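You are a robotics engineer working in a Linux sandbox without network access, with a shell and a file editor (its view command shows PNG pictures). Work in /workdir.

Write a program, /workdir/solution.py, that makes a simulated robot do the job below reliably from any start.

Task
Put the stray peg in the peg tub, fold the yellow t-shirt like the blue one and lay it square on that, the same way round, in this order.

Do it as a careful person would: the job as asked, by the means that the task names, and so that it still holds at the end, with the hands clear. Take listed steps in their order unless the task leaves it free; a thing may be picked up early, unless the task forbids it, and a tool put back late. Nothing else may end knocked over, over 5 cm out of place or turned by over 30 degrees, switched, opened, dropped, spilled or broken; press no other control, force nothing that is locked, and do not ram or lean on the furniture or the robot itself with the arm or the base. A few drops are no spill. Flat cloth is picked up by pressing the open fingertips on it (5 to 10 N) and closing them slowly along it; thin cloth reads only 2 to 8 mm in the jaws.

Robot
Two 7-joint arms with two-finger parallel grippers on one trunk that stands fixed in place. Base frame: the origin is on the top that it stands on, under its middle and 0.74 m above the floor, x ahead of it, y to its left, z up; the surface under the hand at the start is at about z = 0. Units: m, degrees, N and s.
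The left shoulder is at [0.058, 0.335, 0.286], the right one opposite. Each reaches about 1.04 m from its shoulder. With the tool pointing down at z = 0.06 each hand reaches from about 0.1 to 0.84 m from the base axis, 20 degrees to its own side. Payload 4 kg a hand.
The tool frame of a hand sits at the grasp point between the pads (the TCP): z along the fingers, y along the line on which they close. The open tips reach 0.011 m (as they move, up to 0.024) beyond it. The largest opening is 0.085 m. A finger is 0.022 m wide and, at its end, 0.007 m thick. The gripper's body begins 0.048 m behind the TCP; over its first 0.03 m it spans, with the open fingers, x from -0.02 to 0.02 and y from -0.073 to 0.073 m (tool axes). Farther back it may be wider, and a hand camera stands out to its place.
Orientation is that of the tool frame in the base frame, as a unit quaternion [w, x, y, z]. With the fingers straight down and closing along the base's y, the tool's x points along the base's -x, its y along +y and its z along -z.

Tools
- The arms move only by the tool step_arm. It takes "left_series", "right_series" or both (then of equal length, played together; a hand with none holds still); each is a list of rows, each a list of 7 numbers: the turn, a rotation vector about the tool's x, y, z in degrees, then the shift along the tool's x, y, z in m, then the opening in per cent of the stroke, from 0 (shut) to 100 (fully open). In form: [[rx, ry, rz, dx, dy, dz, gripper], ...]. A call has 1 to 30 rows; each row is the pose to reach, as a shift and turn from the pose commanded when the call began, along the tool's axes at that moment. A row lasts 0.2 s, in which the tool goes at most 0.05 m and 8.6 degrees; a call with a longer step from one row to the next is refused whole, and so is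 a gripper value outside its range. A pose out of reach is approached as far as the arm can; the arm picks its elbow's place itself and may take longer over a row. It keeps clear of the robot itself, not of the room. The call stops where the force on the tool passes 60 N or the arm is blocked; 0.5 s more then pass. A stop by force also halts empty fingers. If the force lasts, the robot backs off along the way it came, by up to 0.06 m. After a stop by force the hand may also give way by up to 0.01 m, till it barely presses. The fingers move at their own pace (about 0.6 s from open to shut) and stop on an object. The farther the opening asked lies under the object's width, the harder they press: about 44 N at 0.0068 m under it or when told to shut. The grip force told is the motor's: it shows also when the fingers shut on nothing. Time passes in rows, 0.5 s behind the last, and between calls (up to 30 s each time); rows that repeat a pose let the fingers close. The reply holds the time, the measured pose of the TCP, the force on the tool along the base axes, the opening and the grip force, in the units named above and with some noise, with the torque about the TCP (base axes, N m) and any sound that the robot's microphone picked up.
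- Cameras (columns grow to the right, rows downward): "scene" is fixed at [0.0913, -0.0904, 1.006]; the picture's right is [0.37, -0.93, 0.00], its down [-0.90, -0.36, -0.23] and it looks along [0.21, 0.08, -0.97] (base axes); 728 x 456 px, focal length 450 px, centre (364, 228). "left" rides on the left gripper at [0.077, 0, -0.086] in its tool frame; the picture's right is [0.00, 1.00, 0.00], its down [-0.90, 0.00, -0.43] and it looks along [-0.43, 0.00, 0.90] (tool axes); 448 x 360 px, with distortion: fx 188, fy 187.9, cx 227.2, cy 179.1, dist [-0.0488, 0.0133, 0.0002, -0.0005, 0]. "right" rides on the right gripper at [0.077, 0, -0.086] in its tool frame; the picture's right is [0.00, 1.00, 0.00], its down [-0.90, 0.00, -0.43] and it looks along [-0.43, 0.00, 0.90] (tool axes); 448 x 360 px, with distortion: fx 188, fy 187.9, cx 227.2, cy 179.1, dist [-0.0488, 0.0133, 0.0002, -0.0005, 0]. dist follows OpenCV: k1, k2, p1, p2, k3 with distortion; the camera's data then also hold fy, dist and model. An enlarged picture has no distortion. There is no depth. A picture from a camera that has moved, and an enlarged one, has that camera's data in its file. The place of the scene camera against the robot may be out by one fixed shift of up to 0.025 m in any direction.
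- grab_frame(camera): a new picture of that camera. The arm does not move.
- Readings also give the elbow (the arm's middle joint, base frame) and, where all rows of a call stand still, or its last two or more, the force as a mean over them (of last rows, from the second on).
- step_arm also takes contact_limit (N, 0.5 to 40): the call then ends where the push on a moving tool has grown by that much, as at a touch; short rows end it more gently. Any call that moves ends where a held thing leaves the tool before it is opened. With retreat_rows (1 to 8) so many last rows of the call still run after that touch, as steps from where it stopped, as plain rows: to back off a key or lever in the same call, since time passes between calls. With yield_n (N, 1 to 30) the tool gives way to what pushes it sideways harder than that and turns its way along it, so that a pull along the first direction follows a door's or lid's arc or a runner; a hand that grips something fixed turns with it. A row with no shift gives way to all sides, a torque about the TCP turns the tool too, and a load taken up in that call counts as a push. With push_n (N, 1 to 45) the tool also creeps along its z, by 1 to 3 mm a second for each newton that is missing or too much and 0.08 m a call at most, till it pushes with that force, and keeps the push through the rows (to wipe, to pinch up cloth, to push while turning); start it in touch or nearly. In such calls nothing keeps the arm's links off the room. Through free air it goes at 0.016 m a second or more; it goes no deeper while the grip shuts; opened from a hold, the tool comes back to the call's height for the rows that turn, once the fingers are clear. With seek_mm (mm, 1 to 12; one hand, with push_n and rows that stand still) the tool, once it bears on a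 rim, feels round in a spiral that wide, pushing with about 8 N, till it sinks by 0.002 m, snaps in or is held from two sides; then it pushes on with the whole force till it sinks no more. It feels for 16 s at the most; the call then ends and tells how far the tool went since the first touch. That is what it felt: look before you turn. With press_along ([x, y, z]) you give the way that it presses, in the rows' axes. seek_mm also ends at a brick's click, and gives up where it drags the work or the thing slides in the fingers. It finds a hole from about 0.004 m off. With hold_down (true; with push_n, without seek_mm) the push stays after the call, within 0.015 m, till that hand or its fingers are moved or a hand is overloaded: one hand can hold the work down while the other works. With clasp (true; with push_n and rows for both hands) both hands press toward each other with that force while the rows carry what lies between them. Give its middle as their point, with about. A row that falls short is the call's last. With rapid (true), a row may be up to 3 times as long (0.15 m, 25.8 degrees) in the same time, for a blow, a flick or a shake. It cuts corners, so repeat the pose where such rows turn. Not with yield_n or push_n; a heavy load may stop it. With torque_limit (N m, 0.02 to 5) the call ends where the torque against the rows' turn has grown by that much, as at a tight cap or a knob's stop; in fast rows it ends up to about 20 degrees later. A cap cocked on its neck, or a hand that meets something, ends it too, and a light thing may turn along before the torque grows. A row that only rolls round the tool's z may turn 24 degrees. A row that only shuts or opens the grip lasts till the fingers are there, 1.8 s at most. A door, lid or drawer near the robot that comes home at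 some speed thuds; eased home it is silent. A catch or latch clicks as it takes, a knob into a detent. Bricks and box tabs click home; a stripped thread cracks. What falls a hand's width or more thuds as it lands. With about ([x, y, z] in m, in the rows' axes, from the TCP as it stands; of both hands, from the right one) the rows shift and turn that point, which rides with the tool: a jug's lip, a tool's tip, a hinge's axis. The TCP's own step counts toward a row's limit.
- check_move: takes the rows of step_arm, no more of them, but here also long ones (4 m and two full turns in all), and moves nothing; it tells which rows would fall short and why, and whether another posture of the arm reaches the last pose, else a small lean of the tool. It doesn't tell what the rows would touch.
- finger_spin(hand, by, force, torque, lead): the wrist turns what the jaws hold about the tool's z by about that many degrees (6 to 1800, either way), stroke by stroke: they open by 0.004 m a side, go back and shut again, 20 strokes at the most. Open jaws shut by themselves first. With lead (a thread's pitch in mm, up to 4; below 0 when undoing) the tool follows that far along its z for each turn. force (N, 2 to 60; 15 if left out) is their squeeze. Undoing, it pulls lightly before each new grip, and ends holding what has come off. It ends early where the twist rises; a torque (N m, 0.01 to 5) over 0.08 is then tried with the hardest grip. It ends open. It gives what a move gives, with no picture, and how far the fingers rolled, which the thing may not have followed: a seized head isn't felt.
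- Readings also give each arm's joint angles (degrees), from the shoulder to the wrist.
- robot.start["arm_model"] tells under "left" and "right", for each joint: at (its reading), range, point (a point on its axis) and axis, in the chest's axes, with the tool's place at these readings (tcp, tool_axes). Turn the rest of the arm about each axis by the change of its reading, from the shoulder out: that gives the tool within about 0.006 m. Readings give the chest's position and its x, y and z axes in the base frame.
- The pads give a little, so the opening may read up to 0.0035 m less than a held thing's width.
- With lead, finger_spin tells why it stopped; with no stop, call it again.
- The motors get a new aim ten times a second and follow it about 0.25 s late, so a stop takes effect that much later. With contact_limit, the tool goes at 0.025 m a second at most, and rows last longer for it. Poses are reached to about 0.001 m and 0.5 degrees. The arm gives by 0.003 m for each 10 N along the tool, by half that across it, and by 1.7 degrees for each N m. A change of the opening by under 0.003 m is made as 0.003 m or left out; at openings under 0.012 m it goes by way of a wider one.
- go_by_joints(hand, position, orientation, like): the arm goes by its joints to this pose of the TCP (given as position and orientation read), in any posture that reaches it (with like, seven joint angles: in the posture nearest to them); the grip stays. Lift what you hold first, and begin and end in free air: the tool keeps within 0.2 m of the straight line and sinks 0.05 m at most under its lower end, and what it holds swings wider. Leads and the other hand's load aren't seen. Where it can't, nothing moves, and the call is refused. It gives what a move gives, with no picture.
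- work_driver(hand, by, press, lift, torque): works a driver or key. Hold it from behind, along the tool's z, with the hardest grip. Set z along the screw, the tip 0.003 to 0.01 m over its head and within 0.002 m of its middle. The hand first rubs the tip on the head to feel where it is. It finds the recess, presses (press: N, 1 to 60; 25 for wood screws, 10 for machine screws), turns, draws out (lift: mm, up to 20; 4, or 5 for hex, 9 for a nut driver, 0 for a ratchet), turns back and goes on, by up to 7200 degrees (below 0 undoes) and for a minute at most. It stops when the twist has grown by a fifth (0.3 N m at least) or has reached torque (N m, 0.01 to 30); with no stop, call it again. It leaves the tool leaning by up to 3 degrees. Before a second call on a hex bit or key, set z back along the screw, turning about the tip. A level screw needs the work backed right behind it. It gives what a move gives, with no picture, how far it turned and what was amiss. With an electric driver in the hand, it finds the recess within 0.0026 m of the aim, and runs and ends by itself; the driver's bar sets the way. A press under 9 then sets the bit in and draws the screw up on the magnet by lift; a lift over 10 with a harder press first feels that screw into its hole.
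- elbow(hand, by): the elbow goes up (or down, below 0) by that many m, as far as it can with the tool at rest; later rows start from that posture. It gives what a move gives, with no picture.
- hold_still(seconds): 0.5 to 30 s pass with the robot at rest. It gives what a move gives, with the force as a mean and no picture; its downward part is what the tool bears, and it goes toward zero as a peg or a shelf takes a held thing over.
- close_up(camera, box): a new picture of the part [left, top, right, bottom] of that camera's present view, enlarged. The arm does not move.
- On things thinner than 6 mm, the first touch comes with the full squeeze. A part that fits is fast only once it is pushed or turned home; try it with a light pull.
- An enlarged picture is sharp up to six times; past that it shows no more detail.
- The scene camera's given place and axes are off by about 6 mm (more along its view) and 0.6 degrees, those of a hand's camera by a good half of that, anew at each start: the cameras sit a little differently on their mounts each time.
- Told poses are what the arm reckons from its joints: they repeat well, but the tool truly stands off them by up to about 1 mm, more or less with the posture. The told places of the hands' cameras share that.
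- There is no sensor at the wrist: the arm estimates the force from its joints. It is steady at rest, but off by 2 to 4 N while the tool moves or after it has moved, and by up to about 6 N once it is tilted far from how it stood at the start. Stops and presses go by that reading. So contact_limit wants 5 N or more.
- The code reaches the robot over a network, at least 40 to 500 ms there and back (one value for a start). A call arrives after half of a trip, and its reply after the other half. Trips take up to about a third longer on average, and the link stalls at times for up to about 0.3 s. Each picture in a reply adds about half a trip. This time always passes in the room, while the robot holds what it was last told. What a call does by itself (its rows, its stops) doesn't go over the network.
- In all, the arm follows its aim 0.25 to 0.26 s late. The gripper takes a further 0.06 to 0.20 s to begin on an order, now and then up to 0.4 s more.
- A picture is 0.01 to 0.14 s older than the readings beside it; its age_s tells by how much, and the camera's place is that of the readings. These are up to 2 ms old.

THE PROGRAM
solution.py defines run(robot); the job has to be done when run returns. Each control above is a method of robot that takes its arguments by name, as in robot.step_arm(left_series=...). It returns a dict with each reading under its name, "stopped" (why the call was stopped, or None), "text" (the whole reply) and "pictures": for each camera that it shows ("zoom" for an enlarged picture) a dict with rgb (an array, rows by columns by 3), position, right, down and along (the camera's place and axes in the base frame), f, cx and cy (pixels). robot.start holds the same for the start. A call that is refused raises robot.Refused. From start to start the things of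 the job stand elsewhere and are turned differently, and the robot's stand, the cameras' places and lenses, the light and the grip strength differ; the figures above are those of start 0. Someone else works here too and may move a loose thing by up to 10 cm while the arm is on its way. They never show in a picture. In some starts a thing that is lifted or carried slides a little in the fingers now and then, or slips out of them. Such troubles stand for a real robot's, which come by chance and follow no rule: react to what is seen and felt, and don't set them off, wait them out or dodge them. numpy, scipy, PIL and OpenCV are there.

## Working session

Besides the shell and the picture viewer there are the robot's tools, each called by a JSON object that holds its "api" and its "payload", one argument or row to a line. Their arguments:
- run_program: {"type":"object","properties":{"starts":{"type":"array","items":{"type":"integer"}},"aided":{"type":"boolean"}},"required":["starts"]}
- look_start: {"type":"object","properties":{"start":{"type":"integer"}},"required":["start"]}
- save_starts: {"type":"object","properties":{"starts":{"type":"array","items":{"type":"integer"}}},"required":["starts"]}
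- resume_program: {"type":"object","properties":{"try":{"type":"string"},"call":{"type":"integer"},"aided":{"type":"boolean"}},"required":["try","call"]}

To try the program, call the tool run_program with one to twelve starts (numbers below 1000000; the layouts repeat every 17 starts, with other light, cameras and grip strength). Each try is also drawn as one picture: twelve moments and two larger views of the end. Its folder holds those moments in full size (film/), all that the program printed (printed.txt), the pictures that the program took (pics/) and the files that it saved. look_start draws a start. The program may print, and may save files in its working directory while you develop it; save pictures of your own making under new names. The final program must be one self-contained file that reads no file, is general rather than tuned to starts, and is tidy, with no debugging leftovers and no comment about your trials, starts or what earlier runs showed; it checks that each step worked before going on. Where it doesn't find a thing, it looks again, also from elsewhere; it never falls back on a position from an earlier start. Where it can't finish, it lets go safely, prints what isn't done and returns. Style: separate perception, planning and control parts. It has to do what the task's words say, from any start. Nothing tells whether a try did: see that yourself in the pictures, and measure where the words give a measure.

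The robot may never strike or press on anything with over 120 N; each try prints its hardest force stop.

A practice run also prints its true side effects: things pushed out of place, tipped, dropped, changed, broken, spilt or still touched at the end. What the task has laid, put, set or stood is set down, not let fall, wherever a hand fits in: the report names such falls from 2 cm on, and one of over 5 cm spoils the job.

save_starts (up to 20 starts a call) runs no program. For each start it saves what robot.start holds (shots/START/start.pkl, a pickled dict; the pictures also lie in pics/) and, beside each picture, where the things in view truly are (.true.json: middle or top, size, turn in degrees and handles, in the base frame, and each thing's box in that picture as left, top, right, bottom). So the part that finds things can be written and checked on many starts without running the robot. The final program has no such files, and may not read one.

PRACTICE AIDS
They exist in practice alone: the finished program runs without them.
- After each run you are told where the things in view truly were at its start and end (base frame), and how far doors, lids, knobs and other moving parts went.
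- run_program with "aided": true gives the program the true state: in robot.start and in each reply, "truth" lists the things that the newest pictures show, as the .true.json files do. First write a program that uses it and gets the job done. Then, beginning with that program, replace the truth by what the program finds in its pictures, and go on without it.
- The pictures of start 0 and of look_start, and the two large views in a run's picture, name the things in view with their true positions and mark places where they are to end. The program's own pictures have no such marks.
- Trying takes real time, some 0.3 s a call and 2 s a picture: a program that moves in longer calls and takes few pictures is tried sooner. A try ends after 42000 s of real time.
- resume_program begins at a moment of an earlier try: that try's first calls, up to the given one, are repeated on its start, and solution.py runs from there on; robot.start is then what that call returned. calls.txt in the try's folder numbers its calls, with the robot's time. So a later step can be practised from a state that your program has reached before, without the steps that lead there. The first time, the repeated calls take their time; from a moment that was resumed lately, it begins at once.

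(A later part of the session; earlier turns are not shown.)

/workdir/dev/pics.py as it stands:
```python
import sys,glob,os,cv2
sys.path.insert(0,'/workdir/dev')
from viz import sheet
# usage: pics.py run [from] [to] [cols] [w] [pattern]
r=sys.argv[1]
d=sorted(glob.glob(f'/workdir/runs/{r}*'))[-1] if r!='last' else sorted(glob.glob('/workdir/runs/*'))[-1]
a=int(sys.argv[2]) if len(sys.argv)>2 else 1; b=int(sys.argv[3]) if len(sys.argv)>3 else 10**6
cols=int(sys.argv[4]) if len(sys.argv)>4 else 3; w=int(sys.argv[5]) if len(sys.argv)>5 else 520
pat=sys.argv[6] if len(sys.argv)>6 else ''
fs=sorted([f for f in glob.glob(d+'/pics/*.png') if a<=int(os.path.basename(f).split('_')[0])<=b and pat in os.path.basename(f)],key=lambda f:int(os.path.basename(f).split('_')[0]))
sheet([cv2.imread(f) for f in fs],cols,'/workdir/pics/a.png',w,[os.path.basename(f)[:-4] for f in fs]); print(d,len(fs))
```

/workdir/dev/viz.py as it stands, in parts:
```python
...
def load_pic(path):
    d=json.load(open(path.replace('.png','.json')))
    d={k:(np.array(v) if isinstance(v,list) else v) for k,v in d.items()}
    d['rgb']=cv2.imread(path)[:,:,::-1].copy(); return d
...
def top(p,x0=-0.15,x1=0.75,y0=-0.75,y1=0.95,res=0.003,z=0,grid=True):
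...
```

```bash
cd /workdir; cat > dev/lib1.py <<'E'
import numpy as np, cv2
from scipy.spatial.transform import Rotation as Rot

HANDS=('left','right')
OTHER={'left':'right','right':'left'}
SHOULDER={'left':np.array([0.06,0.335,0.286]),'right':np.array([0.06,-0.335,0.286])}
UPPER_ARM,FOREARM,HAND_LENGTH=0.421,0.314,0.31
STROKE=0.085
_log=open('log.txt','w')
def log(*a): print(*a,file=_log,flush=True)
def V(*a): return np.array(a,float)
def unit(v): return np.asarray(v,float)/max(np.linalg.norm(v),1e-9)
def wrap(a): return (a+180)%360-180
def bearing(v): return float(np.degrees(np.arctan2(v[1],v[0])))
def heading(a): return V(np.cos(np.radians(a)),np.sin(np.radians(a)))
def perp(v): return V(-v[1],v[0])
def at(xy,z): return V(xy[0],xy[1],z)

def tool_rotation(side,lean):
    return Rot.from_rotvec([lean[1],-lean[0],0],degrees=True)*Rot.from_euler('z',side,degrees=True)*Rot.from_euler('x',180,degrees=True)
def lean_axes(leans):
    a=np.radians(np.linalg.norm(leans,axis=-1,keepdims=True))
    return np.concatenate([np.radians(leans)*np.sinc(a/np.pi),-np.cos(a)],-1)
def arm_strain(hand,p,leans):
    z=lean_axes(np.atleast_2d(leans)); d=p-HAND_LENGTH*z-SHOULDER[hand]
    D=np.linalg.norm(d,axis=1,keepdims=True); u=d/D
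    a=np.arccos(np.clip((UPPER_ARM**2+D*D-FOREARM**2)/(2*UPPER_ARM*D),-1,1))
    up=V(0,0,1)-u[:,2:]*u; up/=np.linalg.norm(up,axis=1,keepdims=True)+1e-9
    e=UPPER_ARM*(np.cos(a)*u+np.sin(a)*up); f=d-e; f/=np.linalg.norm(f,axis=1,keepdims=True)
    bend=np.degrees(np.arccos(np.clip((f*z).sum(1),-1,1))); D=D[:,0]
    over=lambda x:np.maximum(x,0)
    behind=-(e[:,:2]*u[:,:2]).sum(1)/(np.linalg.norm(u[:,:2],axis=1)+1e-9)
    return over(0.27-D)*200+over(D-0.705)*200+over(bend-106)+over(22-bend)+over(behind-0.0)*200
_G=np.stack(np.meshgrid(np.arange(-66,67,3.),np.arange(-66,67,3.)),-1).reshape(-1,2); _G=_G[np.linalg.norm(_G,axis=1)<=66]
def easy_lean(hand,p,want=(0,0)):
    want=np.array(want,float)
    if arm_strain(hand,p,want)[0]==0: return want
    return _G[np.argmin(arm_strain(hand,p,_G)*20+np.linalg.norm(_G-want,axis=1))]

class Pose:
    def __init__(s,p,side,lean,gap): s.p,s.side,s.lean,s.gap=np.array(p,float),float(side),np.array(lean,float),gap
    @property
    def R(s): return tool_rotation(s.side,s.lean)
    def mix(s,o,t): return Pose(s.p+(o.p-s.p)*t,s.side+(o.side-s.side)*t,s.lean+(o.lean-s.lean)*t,o.gap)

class Bot:
    def __init__(s,robot):
        s.r=robot; s.st=robot.start
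        if 'left_position' not in s.st: s.st=robot.hold_still(seconds=0.5)
        s.asked={h:(s.gap(h) if s.gap(h)>0.015 else 0) for h in HANDS}
    def pos(s,h): return np.array(s.st[h+'_position'])
    def rot(s,h):
        q=s.st[h+'_orientation']; return Rot.from_quat([q[1],q[2],q[3],q[0]])
    def gap(s,h): return s.st[h+'_finger_gap']
    def force(s,h): return np.array(s.st[h+'_contact_force'])
    def arm_bearing(s,h,p,lean): return bearing(p-HAND_LENGTH*lean_axes(np.array(lean,float))-SHOULDER[h])
    def pose(s,h):
        R=s.rot(h); z=R.apply([0,0,1.]); lean=unit(z[:2])*np.degrees(np.arccos(np.clip(-z[2],-1,1)))
        side=bearing((Rot.from_rotvec([lean[1],-lean[0],0],degrees=True).inv()*R).apply([1.,0,0]))
        j7=s.st[h+'_joint angles'][6]; guess=s.arm_bearing(h,s.pos(h),lean)+(-j7 if h=='left' else j7)
        return Pose(s.pos(h),guess+wrap(side-guess),lean,s.asked[h])
    def side_for(s,h,p,closing,prefer=None,lean=(0,0)):
        b=s.arm_bearing(h,p,lean); c=[b+wrap(closing+k-b) for k in (90,-90)]
        ok=[x for x in c if abs(x-b)<135]
        if prefer is None: prefer=s.pose(h).side
        return min(ok,key=lambda x:abs(x-prefer))
    def note(s,tag=''):
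        st=s.st
        extra=[l for l in st['text'].split('\n') if not l.startswith(('time','left_','right_','chest','left joints','right joints'))]
        log(f"[{st['time']:.1f}] {tag}",*[f"| {h[0]} {np.round(s.pos(h),3)} g{s.gap(h)*1000:.1f} F{st[h+'_contact_force']} el{np.round(st[h+'_elbow'],2)} j{np.round(st[h+'_joint angles']).astype(int)}" for h in HANDS],*(['\n    >>',extra] if extra else []))
    def play(s,rows,**kw):
        n=len(next(iter(rows.values())))
        for a in range(0,n,30):
            k2=dict(kw)
            for h,rs in rows.items():
                p0,R0=s.pos(h),s.rot(h).inv()
                k2[h+'_series']=[[*map(float,(R0*q.R).as_rotvec(degrees=True)),*map(float,R0.apply(q.p-p0)),float(min(100,100*q.gap/STROKE))] for q in rs[a:a+30]]
                s.asked[h]=rs[a:a+30][-1].gap
            s.st=s.r.step_arm(**k2); s.note()
            if s.st['stopped']: return False
        return True
    def path(s,ways,step=0.045,turn=8.0,hold=0,**kw):
        cur={h:s.pose(h) for h in ways}; rows={h:[] for h in ways}
        if kw.get('rapid'): turn*=3
        for i in range(len(next(iter(ways.values())))):
            n=1; nxt={}
            for h in ways:
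                w=ways[h][i]; c=cur[h]; p=np.array(w.get('p',c.p),float)
                lean=w['lean'] if 'lean' in w else easy_lean(h,p,w.get('want',(0,0)))
                q=nxt[h]=Pose(p,w.get('side',c.side),lean,w.get('gap',c.gap))
                n=max(n,w.get('rows',1),int(np.ceil(np.linalg.norm(p-c.p)/w.get('step',step))),int(np.ceil(np.hypot(q.side-c.side,np.linalg.norm(q.lean-c.lean))*1.05/turn)))
            for h in ways: rows[h]+=[cur[h].mix(nxt[h],k/n) for k in range(1,n+1)]
            cur=nxt
        for h in ways: rows[h]+=[rows[h][-1]]*hold
        return s.play(rows,**kw)
    def go(s,left=None,right=None,**kw):
        return s.path({h:(w if isinstance(w,list) else [w]) for h,w in (('left',left),('right',right)) if w is not None},**kw)
    def push_close(s,hs,force=7,n=4):
        kw={h+'_series':[[0,0,0,0,0,0,float(g)*100/STROKE] for g in [s.asked[h]]+list(np.linspace(s.asked[h],0,n+1)[1:])] for h in hs}
        s.st=s.r.step_arm(push_n=force,**kw)
        for h in hs: s.asked[h]=0
        s.note('pinch')
    def pic(s,cam='scene',box=None):
        r=s.r.grab_frame(camera=cam) if box is None else s.r.close_up(camera=cam,box=[int(x) for x in box])
        s.truth={t['name']:t for t in r.get('truth',[]) if 'centre' in t}
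        t=s.truth.get('yellow t-shirt')
        if t: log('   truth',cam,'own',t['own_corners'],'neck',t['neck'],'open',t['lies_open'],'top',t['top_z'],'corners',t['corners'])
        return r['pictures'][cam if box is None else 'zoom']
E
cat > dev/e3.py <<'E'
def run(robot):
    b=Bot(robot); b.pic()
    peg=b.truth['stray peg']; tub=b.truth['peg tub']; oc=np.array(b.truth['yellow t-shirt']['own_corners'])
    p=np.array(peg['centre']); sd=b.side_for('right',p,peg['yaw']+90,prefer=-60)
    b.go(right=dict(p=at(p,0.12),side=sd,gap=0.035),left=dict(p=V(0.4,0.35,0.25),side=0,gap=0.04),rapid=True,step=0.12)
    b.go(right=[dict(p=at(p,0.0265)),dict(gap=0,rows=4)])
    t=np.array(tub['centre']); sd=b.side_for('right',t,tub['yaw']+90)
    b.go(right=[dict(p=at(p,0.12)),dict(p=at(t,0.12),side=sd),dict(p=at(t,0.032))])
    b.go(right=[dict(gap=0.03,rows=3),dict(p=at(t,0.14))])
    e=unit(oc[1,:2]-oc[0,:2]); n=perp(e)
    g={'right':oc[0,:2]+e*0.015+n*0.008,'left':oc[1,:2]-e*0.015+n*0.008}
    b.go(**{h:dict(p=at(g[h],0.1),side=b.side_for(h,at(g[h],0.1),bearing(n),prefer=90 if h=='left' else -90),gap=0.04) for h in HANDS},rapid=True,step=0.12)
    b.pic('left')
    b.go(**{h:dict(p=at(g[h],0.03)) for h in HANDS})
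    b.push_close(HANDS)
    b.pic('left'); b.pic('right')
    w=np.linalg.norm(g['left']-g['right'])/2; y=0.075
    S={'left':1,'right':-1}
    b.go(**{h:[dict(p=at(g[h]-V(0.05,0.03),0.2)),dict(p=V(0.25,y+S[h]*w,0.47),side=90*S[h])] for h in HANDS},hold=3)
    b.pic()
    b.go(**{h:[dict(p=V(0.2,y+S[h]*w,0.45)),dict(p=V(0.22,y+S[h]*w,0.39)),dict(p=V(0.38,y+S[h]*w,0.22)),dict(p=V(0.54,y+S[h]*w,0.05),want=(-20,0)),dict(p=V(0.555,y+S[h]*w,0.03),want=(-30,0))] for h in HANDS},step=0.04)
    b.pic()
    b.go(**{h:[dict(gap=0.03,rows=3,want=(-30,0)),dict(p=V(0.60,y+S[h]*w,0.1),want=(-30,0))] for h in HANDS})
    b.go(left=dict(p=V(0.42,0.45,0.3)),right=dict(p=V(0.42,-0.25,0.3),side=0),rapid=True,step=0.12)
    b.pic()
    b.pic('scene',[130,20,560,420])
E
cat dev/lib1.py dev/e3.py > solution.py; cd dev; python3 - <<'E'
from lib1 import *
for p in [(0.25,0.21,0.47),(0.2,0.21,0.45),(0.22,0.21,0.39),(0.38,0.21,0.22),(0.54,0.21,0.05)]: print(p,easy_lean('left',V(*p)),easy_lean('right',V(*p)-[0,0.27,0]))
print(tool_rotation(180,(0,0)).as_matrix().round(2), tool_rotation(0,(20,0)).apply([0,0,1]))
E
```

```text
(0.25, 0.21, 0.47) [-12.   9.] [0. 0.]
(0.2, 0.21, 0.45) [-21.  12.] [ 0. -3.]
(0.22, 0.21, 0.39) [-12.  18.] [0. 0.]
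(0.38, 0.21, 0.22) [0. 0.] [0. 0.]
(0.54, 0.21, 0.05) [0. 0.] [0. 0.]
[[-1.  0.  0.]
 [ 0.  1.  0.]
 [ 0.  0. -1.]] [ 3.42020143e-01 -1.22464680e-16 -9.39692621e-01]
```

{"api": "resume_program", "payload": {
  "try": "004_start10",
  "call": 17,
  "aided": true
}}

```text
start 10: the program ran to its end; ended at 76 s after 20 calls; force stops 0; side effects: none; picture: runs/005_start10/film.png
truly, at the start (base frame, m): stray peg middle [0.327, -0.015, 0.005], turned 157.0 degrees; peg tub top [0.473, -0.218, 0.004], turned 59.0 degrees; yellow t-shirt middle [0.465, 0.177, 0.022], its own corners (two of the hem, then the upper outer ends) [[0.515, 0.192, 0.005], [0.498, 0.18, 0.002], [0.419, 0.227, 0.001], [0.562, 0.114, 0.001]], the middle of its top edge [0.425, 0.125, 0.002], 23% lying open; peg tub middle [0.473, -0.218, 0.02], turned 59.0 degrees; folded blue t-shirt middle [0.316, 0.416, 0.031], turned 84.0 degrees; folded green t-shirt middle [0.318, 0.43, 0.01], turned 81.0 degrees
truly, at the end (base frame, m): stray peg middle [0.349, -0.022, 0.005], turned 136.0 degrees; peg tub top [0.473, -0.218, 0.004], turned 59.0 degrees; yellow t-shirt middle [0.207, -0.006, 0.021], its own corners (two of the hem, then the upper outer ends) [[0.219, -0.083, 0.059], [0.168, -0.047, 0.051], [0.165, 0.194, 0.023], [0.176, -0.1, 0.001]], the middle of its top edge [0.232, 0.044, 0.008], 26% lying open; folded blue t-shirt middle [0.316, 0.416, 0.031], turned 84.0 degrees; peg tub middle [0.473, -0.218, 0.02], turned 59.0 degrees; folded green t-shirt middle [0.318, 0.43, 0.01], turned 81.0 degrees
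```

```bash
cd /workdir; d=$(ls -d runs/* | tail -1); echo $d; cut -c1-330 $d/log.txt; python3 dev/pics.py last 1 999 3 520
```

```text
runs/005_start10
   truth scene own [[0.38, -0.005, 0.002], [0.416, 0.288, 0.003], [0.225, 0.353, 0.048], [0.195, -0.04, 0.001]] neck [0.226, 0.207, 0.021] open 0.52 top 0.067 corners [[0.171, 0.32, 0.016], [0.201, -0.051, 0.002], [0.39, 0.002, 0.014], [0.416, 0.288, 0.003]]
[45.2]  | l [0.4   0.351 0.249] g40.0 F[-0.2, 1.8, -0.5] el[0.12 0.35 0.7 ] j[-14   9 -12 108   2  63   0] | r [ 0.333 -0.014  0.12 ] g35.2 F[-1.8, -0.8, 0.7] el[ 0.08 -0.06  0.61] j[ 87  39  58 109 -40  55 -38]
[48.0]  | l [0.4   0.35  0.249] g40.0 F[0.1, 1.9, -0.6] el[0.12 0.35 0.7 ] j[-14   9 -12 108   2  63   1] | r [ 0.333 -0.014  0.028] g12.5 F[-0.8, 1.4, 4.6] el[ 0.12 -0.02  0.57] j[ 80  47  48 113 -52  44 -28]
[49.5]  | l [0.4   0.35  0.249] g40.0 F[0.2, 2.2, -0.6] el[0.12 0.35 0.7 ] j[-14   9 -12 108   2  63   1] | r [ 0.356 -0.049  0.118] g0.0 F[-0.4, -0.4, 0.9] el[ 0.11 -0.08  0.62] j[ 80  36  54 111 -36  52 -21] 
    >> ['stopped in row 6 (right hand): the held thing left the tool; the commanded pose is now the measured one']
[52.4]  | l [0.4   0.35  0.249] g40.0 F[0.0, 1.8, -0.6] el[0.12 0.35 0.7 ] j[-14   9 -12 108   2  63   1] | r [ 0.473 -0.218  0.14 ] g30.0 F[0.1, -0.3, -0.6] el[ 0.22 -0.15  0.63] j[ 50  35  52 106 -34  56   4]
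[54.3]  | l [0.407 0.274 0.1  ] g40.0 F[-0.9, 0.5, 0.2] el[0.22 0.21 0.66] j[ 38  28  38 122 -27  39 -65] | r [0.373 0.012 0.098] g40.0 F[0.1, -0.2, 0.4] el[ 0.18 -0.11  0.62] j[ 64  36  24 101 -19  47  53]
   truth left own [[0.389, -0.022, 0.012], [0.415, 0.274, 0.012], [0.223, 0.353, 0.046], [0.233, -0.054, 0.001]] neck [0.228, 0.197, 0.021] open 0.5 top 0.063 corners [[0.17, 0.311, 0.017], [0.241, -0.063, 0.002], [0.389, -0.022, 0.012], [0.415, 0.274, 0.012]]
[55.4]  | l [0.406 0.274 0.03 ] g40.0 F[-0.8, 0.3, -0.4] el[0.29 0.21 0.62] j[ 29  38  29 123 -36  31 -56] | r [0.375 0.009 0.03 ] g40.0 F[1.4, -0.2, 1.5] el[ 0.21 -0.08  0.59] j[ 60  43  21 103 -24  38  58]
[58.5] pinch | l [0.405 0.274 0.026] g2.5 F[-0.9, 0.5, 6.6] el[0.29 0.21 0.61] j[ 29  38  28 123 -36  31 -55] | r [0.375 0.011 0.027] g2.5 F[-0.7, -0.1, 6.9] el[ 0.21 -0.08  0.59] j[ 60  44  20 103 -24  38  58]
   truth left own [[0.388, -0.003, 0.012], [0.405, 0.272, 0.012], [0.223, 0.352, 0.045], [0.232, -0.055, 0.001]] neck [0.235, 0.195, 0.021] open 0.5 top 0.062 corners [[0.173, 0.308, 0.017], [0.239, -0.064, 0.002], [0.399, -0.007, 0.009], [0.406, 0.281, 0.01]]
   truth right own [[0.388, -0.003, 0.012], [0.405, 0.272, 0.012], [0.223, 0.352, 0.045], [0.232, -0.055, 0.001]] neck [0.235, 0.195, 0.021] open 0.5 top 0.062 corners [[0.173, 0.308, 0.017], [0.239, -0.064, 0.002], [0.399, -0.007, 0.009], [0.406, 0.281, 0.01]]
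[65.4]  | l [0.247 0.206 0.467] g2.5 F[1.9, -1.3, 0.6] el[0.06 0.35 0.71] j[  70   -2   30   81    5  115 -129] | r [ 0.247 -0.056  0.467] g2.7 F[-0.3, 3.5, -0.6] el[ 0.06 -0.3   0.7 ] j[ 103    4   52   75   -2  103 -142]
[66.2]  | l [0.25  0.208 0.47 ] g2.5 F[1.9, -3.9, 0.1] el[0.06 0.34 0.71] j[  70   -2   31   80    5  116 -128] | r [ 0.25  -0.057  0.47 ] g2.7 F[0.1, 2.7, -0.5] el[ 0.06 -0.3   0.71] j[ 102    3   53   74   -3  104 -141]
   truth scene own [[0.233, -0.041, 0.457], [0.249, 0.208, 0.457], [0.221, 0.243, 0.126], [0.232, -0.061, 0.131]] neck [0.266, 0.056, 0.045] open 0.13 top 0.465 corners [[0.201, 0.23, 0.125], [0.178, -0.076, 0.131], [0.263, -0.067, 0.453], [0.232, 0.246, 0.128]]
[67.7]  | l [0.217 0.207 0.455] g2.5 F[1.4, -2.9, 0.6] el[0.06 0.34 0.71] j[  70   -2   29   84    2  118 -130] | r [ 0.201 -0.058  0.45 ] g2.7 F[0.0, 3.9, 1.8] el[ 0.07 -0.34  0.71] j[ 109   -2   45   82    2  100 -154] 
    >> ['left hand out of reach, approached as far as the arm can: row 2 (row 2: joint 6 at its end (1 is at the shoulder); short by 0.017 m and 3.0 degrees)']
   truth scene own [[0.184, -0.042, 0.437], [0.214, 0.209, 0.442], [0.187, 0.25, 0.114], [0.19, -0.061, 0.111]] neck [0.214, 0.064, 0.028] open 0.13 top 0.45 corners [[0.146, 0.225, 0.11], [0.138, -0.082, 0.11], [0.215, -0.068, 0.433], [0.198, 0.25, 0.115]]
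[72.4]  | l [0.601 0.21  0.101] g30.5 F[0.6, 0.4, 0.3] el[0.43 0.21 0.44] j[ 19  68  33  38 -30 106 -89] | r [ 0.601 -0.058  0.1  ] g29.5 F[-0.7, -1.6, 0.6] el[ 0.4  -0.12  0.42] j[ 32  70  50  36 -54 105 -96]
[75.6]  | l [0.421 0.45  0.299] g30.5 F[1.0, 1.9, -1.8] el[0.16 0.3  0.69] j[ 21  13  50  97 -10  74 -60] | r [ 0.42  -0.249  0.3  ] g29.5 F[-0.5, 0.2, 1.6] el[ 0.14 -0.34  0.7 ] j[ -5  11 -21  97   4  74 -17]
   truth scene own [[0.219, -0.083, 0.059], [0.168, -0.047, 0.051], [0.165, 0.194, 0.023], [0.176, -0.1, 0.001]] neck [0.232, 0.044, 0.008] open 0.26 top 0.063 corners [[0.153, 0.188, 0.018], [0.15, -0.116, 0.035], [0.286, -0.126, 0.027], [0.19, 0.197, 0.02]]
   truth scene own [[0.219, -0.083, 0.059], [0.168, -0.047, 0.051], [0.165, 0.194, 0.023], [0.176, -0.1, 0.001]] neck [0.232, 0.044, 0.008] open 0.26 top 0.063 corners [[0.153, 0.188, 0.018], [0.15, -0.116, 0.035], [0.286, -0.126, 0.027], [0.19, 0.197, 0.02]]
/workdir/runs/005_start10 9
```

View /workdir/pics/a.png

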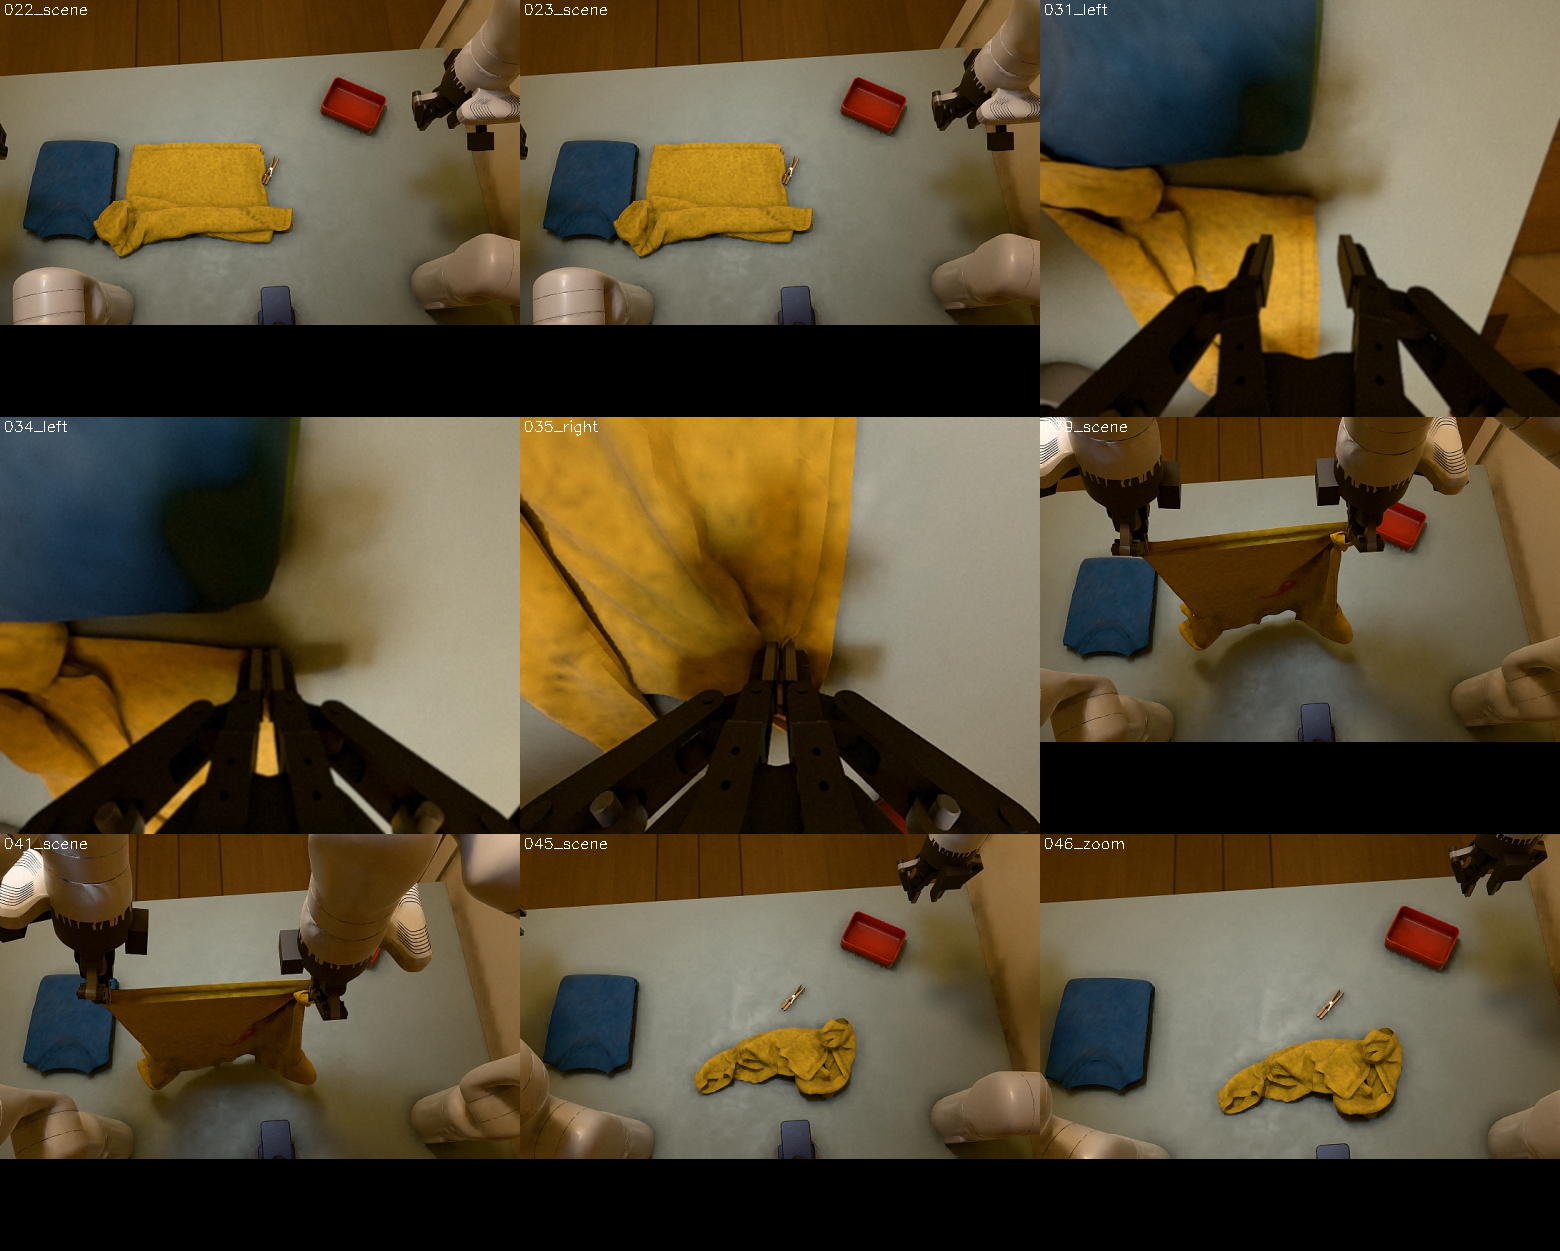

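```bash
cd /workdir; python3 - <<'E'
s=open('dev/lib1.py').read()
old=s[s.index("    behind=-(e"):s.index("_G=np.stack")]
s=s.replace(old,"""    e=e+SHOULDER[hand]
    wall=over(-0.37-e[:,1]) if hand=='right' else 0
    return (over(0.27-D)+over(D-0.71)+over(-0.08-e[:,0])+wall)*200+over(bend-106)+over(22-bend)
""")
open('dev/lib1.py','w').write(s)
s=open('dev/e3.py').read()
a=s.index("    p=np.array(peg['centre'])"); z=s.index("    e=unit(oc")
s=s[:a]+"""    p=np.array(peg['centre']); sd=b.side_for('right',p,peg['yaw'],prefer=-60)
    b.go(right=dict(p=at(p,0.12),side=sd,gap=0.085),left=dict(p=V(0.4,0.35,0.25),side=0,gap=0.04),rapid=True,step=0.12)
    b.go(right=[dict(p=at(p+V(0,-0.008,0),0.019)),dict(gap=0.06,rows=3)])
    t=np.array(tub['centre'])
    b.go(right=[dict(p=at(p,0.04)),dict(p=V(0.3,-0.22,0.04)),dict(p=V(0.3,-0.22,0.02))])
    b.go(right=[dict(gap=0.085,rows=3),dict(p=V(0.3,-0.22,0.12))])
    b.pic(); oc=np.array(b.truth['yellow t-shirt']['own_corners'])
"""+s[z:]
s=s.replace("n*0.008","n*0.002").replace("e*0.015","e*0.012").replace("V(0.25,y+S[h]*w,0.47)","V(0.28,y+S[h]*w,0.49)").replace("[dict(p=V(0.2,y+S[h]*w,0.45)),dict(p=V(0.22,y+S[h]*w,0.39)),dict(p=V(0.38,y+S[h]*w,0.22)),dict(p=V(0.54,y+S[h]*w,0.05),want=(-20,0)),dict(p=V(0.555,y+S[h]*w,0.03),want=(-30,0))]","[dict(p=V(0.2,y+S[h]*w,0.49)),dict(p=V(0.15,y+S[h]*w,0.48),rows=3),dict(p=V(0.2,y+S[h]*w,0.41)),dict(p=V(0.38,y+S[h]*w,0.22)),dict(p=V(0.56,y+S[h]*w,0.05),want=(-20,0)),dict(p=V(0.585,y+S[h]*w,0.03),want=(-30,0))]").replace("V(0.60,y","V(0.62,y")
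open('dev/e3.py','w').write(s)
E
cat dev/lib1.py dev/e3.py > solution.py; cd dev; python3 - <<'E'
from lib1 import *
for p in [(0.28,0.21,0.49),(0.2,0.21,0.49),(0.15,0.21,0.48),(0.2,0.21,0.41),(0.585,0.21,0.03)]: print(p,easy_lean('left',V(*p)),easy_lean('right',V(*p)-[0,0.27,0]))
E
```

```text
(0.28, 0.21, 0.49) [3. 0.] [3. 0.]
(0.2, 0.21, 0.49) [ 3. -6.] [3. 0.]
(0.15, 0.21, 0.48) [ 3. -6.] [0. 0.]
(0.2, 0.21, 0.41) [0. 0.] [0. 0.]
(0.585, 0.21, 0.03) [0. 0.] [0. 0.]
```

{"api": "resume_program", "payload": {
  "try": "004_start10",
  "call": 17,
  "aided": true
}}

```text
start 10: the program ran to its end; ended at 81 s after 21 calls; force stops 0; side effects: none; picture: runs/006_start10/film.png
truly, at the start (base frame, m): stray peg middle [0.327, -0.015, 0.005], turned 157.0 degrees; peg tub top [0.473, -0.218, 0.004], turned 59.0 degrees; yellow t-shirt middle [0.465, 0.177, 0.022], its own corners (two of the hem, then the upper outer ends) [[0.515, 0.192, 0.005], [0.498, 0.18, 0.002], [0.419, 0.227, 0.001], [0.562, 0.114, 0.001]], the middle of its top edge [0.425, 0.125, 0.002], 23% lying open; peg tub middle [0.473, -0.218, 0.02], turned 59.0 degrees; folded blue t-shirt middle [0.316, 0.416, 0.031], turned 84.0 degrees; folded green t-shirt middle [0.318, 0.43, 0.01], turned 81.0 degrees
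truly, at the end (base frame, m): stray peg middle [0.299, -0.217, 0.005], turned 157.0 degrees; peg tub top [0.473, -0.218, 0.004], turned 59.0 degrees; yellow t-shirt middle [0.394, 0.052, 0.006], its own corners (two of the hem, then the upper outer ends) [[0.57, -0.066, 0.031], [0.607, 0.192, 0.002], [0.275, 0.201, 0.001], [0.268, -0.004, 0.025]], the middle of its top edge [0.207, 0.034, 0.003], 72% lying open; folded blue t-shirt middle [0.316, 0.416, 0.031], turned 84.0 degrees; peg tub middle [0.473, -0.218, 0.02], turned 59.0 degrees; folded green t-shirt middle [0.318, 0.43, 0.01], turned 81.0 degrees
```

```bash
cd /workdir; d=$(ls -d runs/* | tail -1); echo $d; cut -c1-250 $d/log.txt | tail -22; python3 dev/pics.py last 30 999 3 520
```

```text
runs/006_start10
   truth scene own [[0.38, -0.005, 0.002], [0.416, 0.288, 0.003], [0.225, 0.353, 0.048], [0.195, -0.04, 0.001]] neck [0.226, 0.207, 0.021] open 0.52 top 0.067 corners [[0.171, 0.32, 0.016], [0.201, -0.051, 0.002], [0.39, 0.002, 0.014], [0.416, 0.288,
[44.4]  | l [0.4  0.35 0.25] g40.0 F[-0.1, 0.3, -1.5] el[0.12 0.35 0.7 ] j[-15   9 -13 108   3  63   0] | r [ 0.334 -0.014  0.12 ] g85.3 F[-0.2, 0.3, 1.0] el[ 0.17 -0.16  0.65] j[ 58  29  13 108  -8  44  21]
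[46.8]  | l [0.4   0.35  0.249] g40.0 F[-0.4, 0.2, -1.1] el[0.12 0.35 0.7 ] j[-15   9 -13 108   3  63   1] | r [ 0.332 -0.023  0.02 ] g72.5 F[0.1, 0.2, 1.0] el[ 0.22 -0.12  0.61] j[ 54  40   8 114 -12  27  25]
[48.8]  | l [0.4   0.35  0.249] g40.0 F[-0.7, 0.2, -0.6] el[0.12 0.35 0.7 ] j[-15   9 -13 108   3  63   1] | r [ 0.299 -0.22   0.022] g72.7 F[-0.8, 0.9, 8.4] el[ 0.28 -0.23  0.63] j[ 27  34   5 132  -9  23  48]
[51.0]  | l [0.4   0.35  0.249] g40.0 F[-0.7, 0.2, -0.9] el[0.12 0.35 0.7 ] j[-15   9 -13 108   3  63   1] | r [ 0.301 -0.22   0.118] g85.3 F[0.1, 0.3, 1.1] el[ 0.15 -0.28  0.7 ] j[ 31  14   8 135  -4  32  42]
   truth scene own [[0.38, -0.005, 0.002], [0.416, 0.288, 0.003], [0.225, 0.353, 0.048], [0.195, -0.04, 0.001]] neck [0.226, 0.207, 0.021] open 0.52 top 0.067 corners [[0.171, 0.32, 0.016], [0.201, -0.051, 0.002], [0.392, 0.003, 0.014], [0.416, 0.288
[53.1]  | l [0.413 0.276 0.1  ] g40.0 F[0.1, 0.6, 0.1] el[0.23 0.22 0.66] j[ 36  28  36 121 -26  39 -65] | r [0.381 0.008 0.098] g40.0 F[0.4, -0.6, 0.3] el[ 0.23 -0.15  0.63] j[47 36  1 99 -1 46 37]
   truth left own [[0.38, -0.005, 0.002], [0.416, 0.288, 0.003], [0.225, 0.353, 0.048], [0.195, -0.04, 0.001]] neck [0.226, 0.207, 0.021] open 0.52 top 0.067 corners [[0.171, 0.32, 0.016], [0.201, -0.051, 0.002], [0.392, 0.003, 0.014], [0.416, 0.288,
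[54.3]  | l [0.413 0.277 0.03 ] g40.0 F[-0.3, 0.2, -0.1] el[0.29 0.21 0.62] j[ 28  38  28 121 -34  32 -57] | r [0.38  0.007 0.03 ] g40.0 F[0.3, -0.3, 1.6] el[ 0.26 -0.13  0.6 ] j[ 47  42   1 103  -1  35  37]
[61.7] pinch | l [0.412 0.276 0.026] g3.5 F[-1.3, -0.7, 6.9] el[0.3  0.21 0.61] j[ 28  38  28 121 -35  31 -57] | r [0.38  0.008 0.027] g2.7 F[-1.6, 1.3, 7.8] el[ 0.26 -0.13  0.6 ] j[ 46  43   0 103  -1  34  37]
   truth left own [[0.386, -0.012, 0.001], [0.414, 0.289, 0.003], [0.224, 0.353, 0.047], [0.205, -0.042, 0.001]] neck [0.232, 0.205, 0.021] open 0.51 top 0.066 corners [[0.172, 0.317, 0.017], [0.21, -0.053, 0.002], [0.386, -0.012, 0.001], [0.413, 0.2
   truth right own [[0.386, -0.012, 0.001], [0.414, 0.289, 0.003], [0.224, 0.353, 0.047], [0.205, -0.042, 0.001]] neck [0.232, 0.205, 0.021] open 0.51 top 0.066 corners [[0.172, 0.317, 0.017], [0.21, -0.053, 0.002], [0.386, -0.012, 0.001], [0.413, 0.
[68.5]  | l [0.278 0.21  0.486] g2.7 F[1.6, -3.1, -0.2] el[0.03 0.41 0.7 ] j[  67  -11   26   82    7  105 -129] | r [ 0.277 -0.059  0.488] g2.7 F[0.6, 5.1, -0.5] el[ 0.08 -0.3   0.7 ] j[  65    5   14   68    1  105 -141]
[69.3]  | l [0.28 0.21 0.49] g2.7 F[2.0, -3.8, -0.5] el[0.04 0.4  0.7 ] j[  66  -11   26   81    7  106 -128] | r [ 0.28 -0.06  0.49] g2.7 F[-0.6, 4.0, 0.0] el[ 0.08 -0.3   0.71] j[  65    5   14   68    1  106 -140]
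   truth scene own [[0.273, -0.041, 0.463], [0.282, 0.223, 0.467], [0.276, 0.208, 0.12], [0.233, -0.01, 0.137]] neck [0.315, 0.043, 0.062] open 0.11 top 0.482 corners [[0.228, 0.204, 0.119], [0.281, -0.079, 0.469], [0.294, -0.076, 0.469], [0.282, 0.2
[75.2]  | l [0.585 0.212 0.03 ] g2.7 F[0.1, -4.9, 1.4] el[0.45 0.21 0.4 ] j[ 18  73  29  41 -28 101 -89] | r [ 0.587 -0.059  0.034] g2.7 F[-1.7, 3.6, 2.8] el[ 0.43 -0.15  0.4 ] j[  26   74   16   33  -23   97 -107]
   truth scene own [[0.57, -0.042, 0.013], [0.574, 0.225, 0.009], [0.263, 0.204, 0.001], [0.26, -0.002, 0.027]] neck [0.2, 0.036, 0.004] open 0.72 top 0.03 corners [[0.242, 0.232, 0.023], [0.217, -0.057, 0.008], [0.594, -0.073, 0.016], [0.579, 0.222,
[77.8]  | l [0.619 0.214 0.1  ] g30.0 F[0.1, -1.2, -0.4] el[0.43 0.22 0.44] j[ 17  68  29  37 -28 103 -90] | r [ 0.62  -0.064  0.097] g29.5 F[0.7, -1.6, 0.6] el[ 0.42 -0.18  0.45] j[  23   67   15   34  -25   96 -104]
[81.0]  | l [0.422 0.45  0.299] g30.0 F[0.3, -1.1, -0.6] el[0.15 0.31 0.7 ] j[ 15  12  42  97  -9  74 -61] | r [ 0.419 -0.25   0.299] g29.5 F[-0.4, -1.0, 1.3] el[ 0.14 -0.36  0.7 ] j[-18  12 -37  97   7  73 -20]
   truth scene own [[0.57, -0.066, 0.031], [0.607, 0.192, 0.002], [0.275, 0.201, 0.001], [0.268, -0.004, 0.025]] neck [0.207, 0.034, 0.003] open 0.72 top 0.031 corners [[0.224, -0.06, 0.008], [0.607, -0.08, 0.012], [0.607, 0.192, 0.002], [0.254, 0.23
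   truth scene own [[0.57, -0.066, 0.031], [0.607, 0.192, 0.002], [0.275, 0.201, 0.001], [0.268, -0.004, 0.025]] neck [0.207, 0.034, 0.003] open 0.72 top 0.031 corners [[0.224, -0.06, 0.008], [0.607, -0.08, 0.012], [0.607, 0.192, 0.002], [0.254, 0.23
/workdir/runs/006_start10 8
```

View /workdir/pics/a.png

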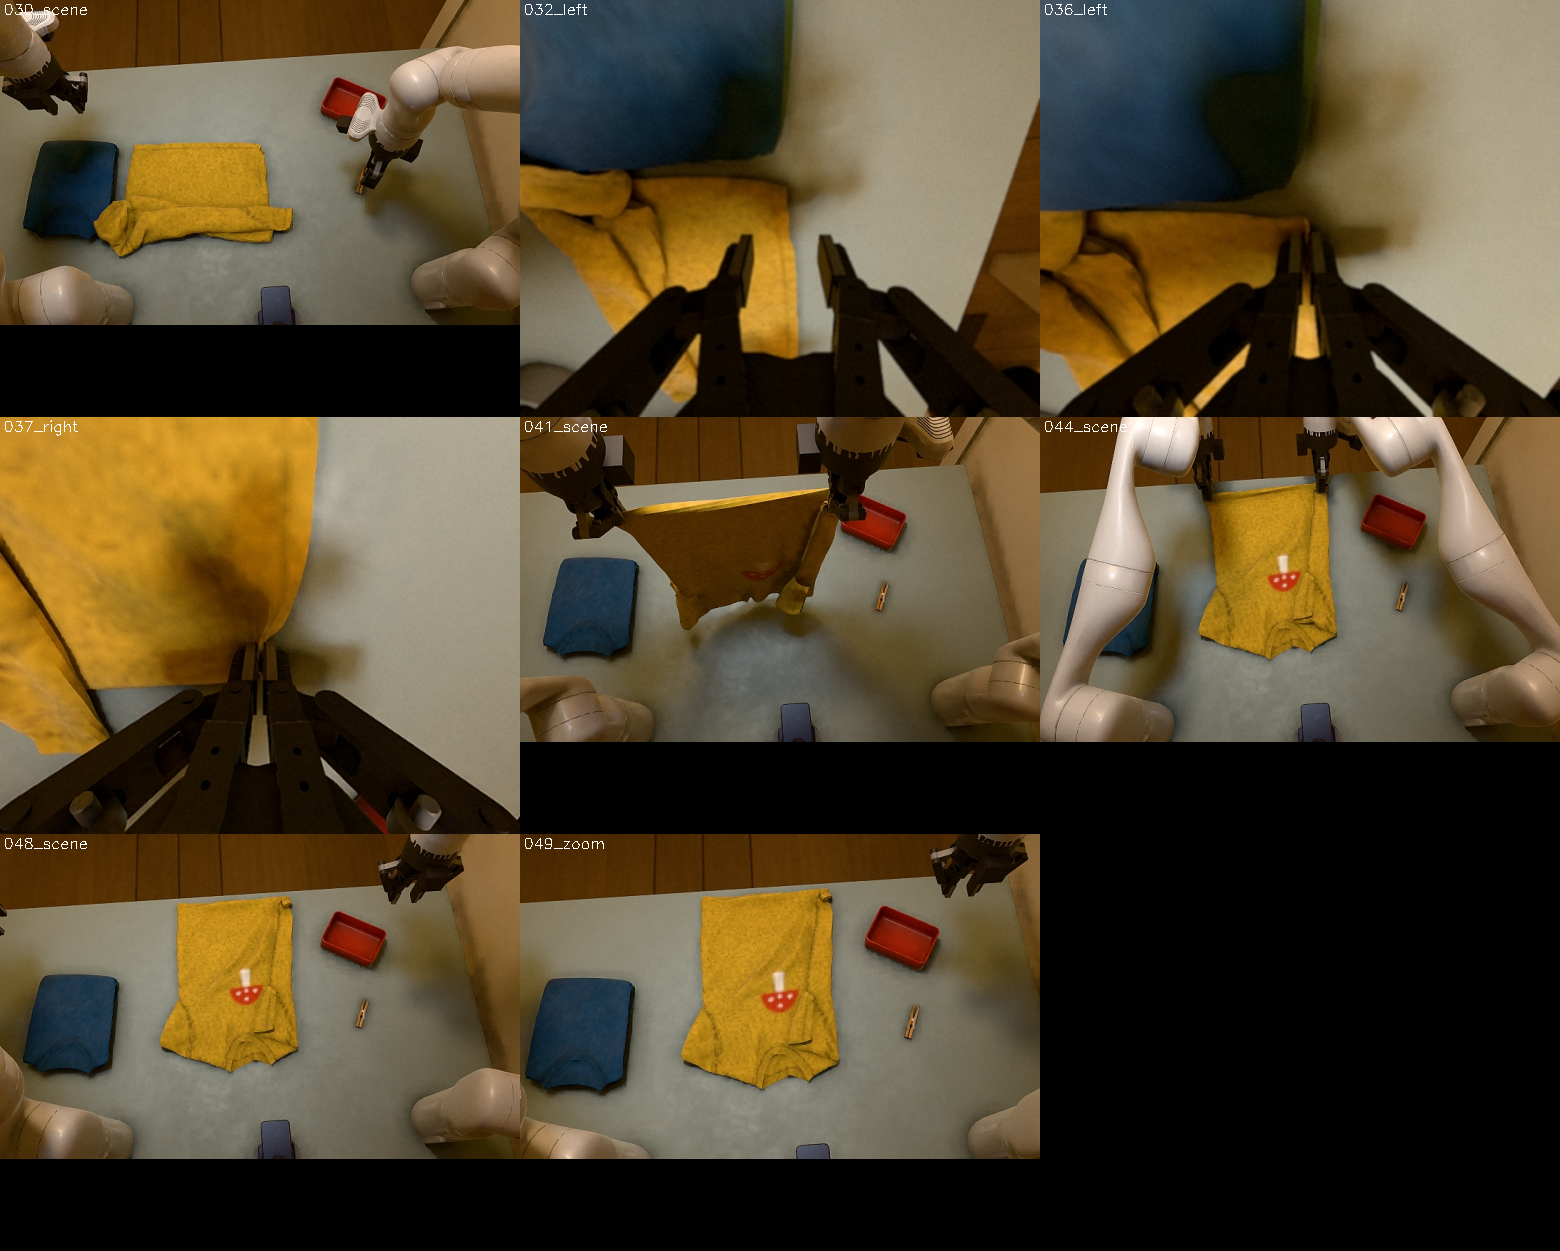

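```bash
cd /workdir/dev; python3 - <<'E'
from viz import *
p=load_pic('/workdir/runs/006_start10/pics/049_zoom.png')
im=top(p,0.1,0.68,-0.15,0.56,0.0005,z=0.003)
cv2.imwrite('/workdir/pics/a.png',im)
E
```

```text
(no output)
```

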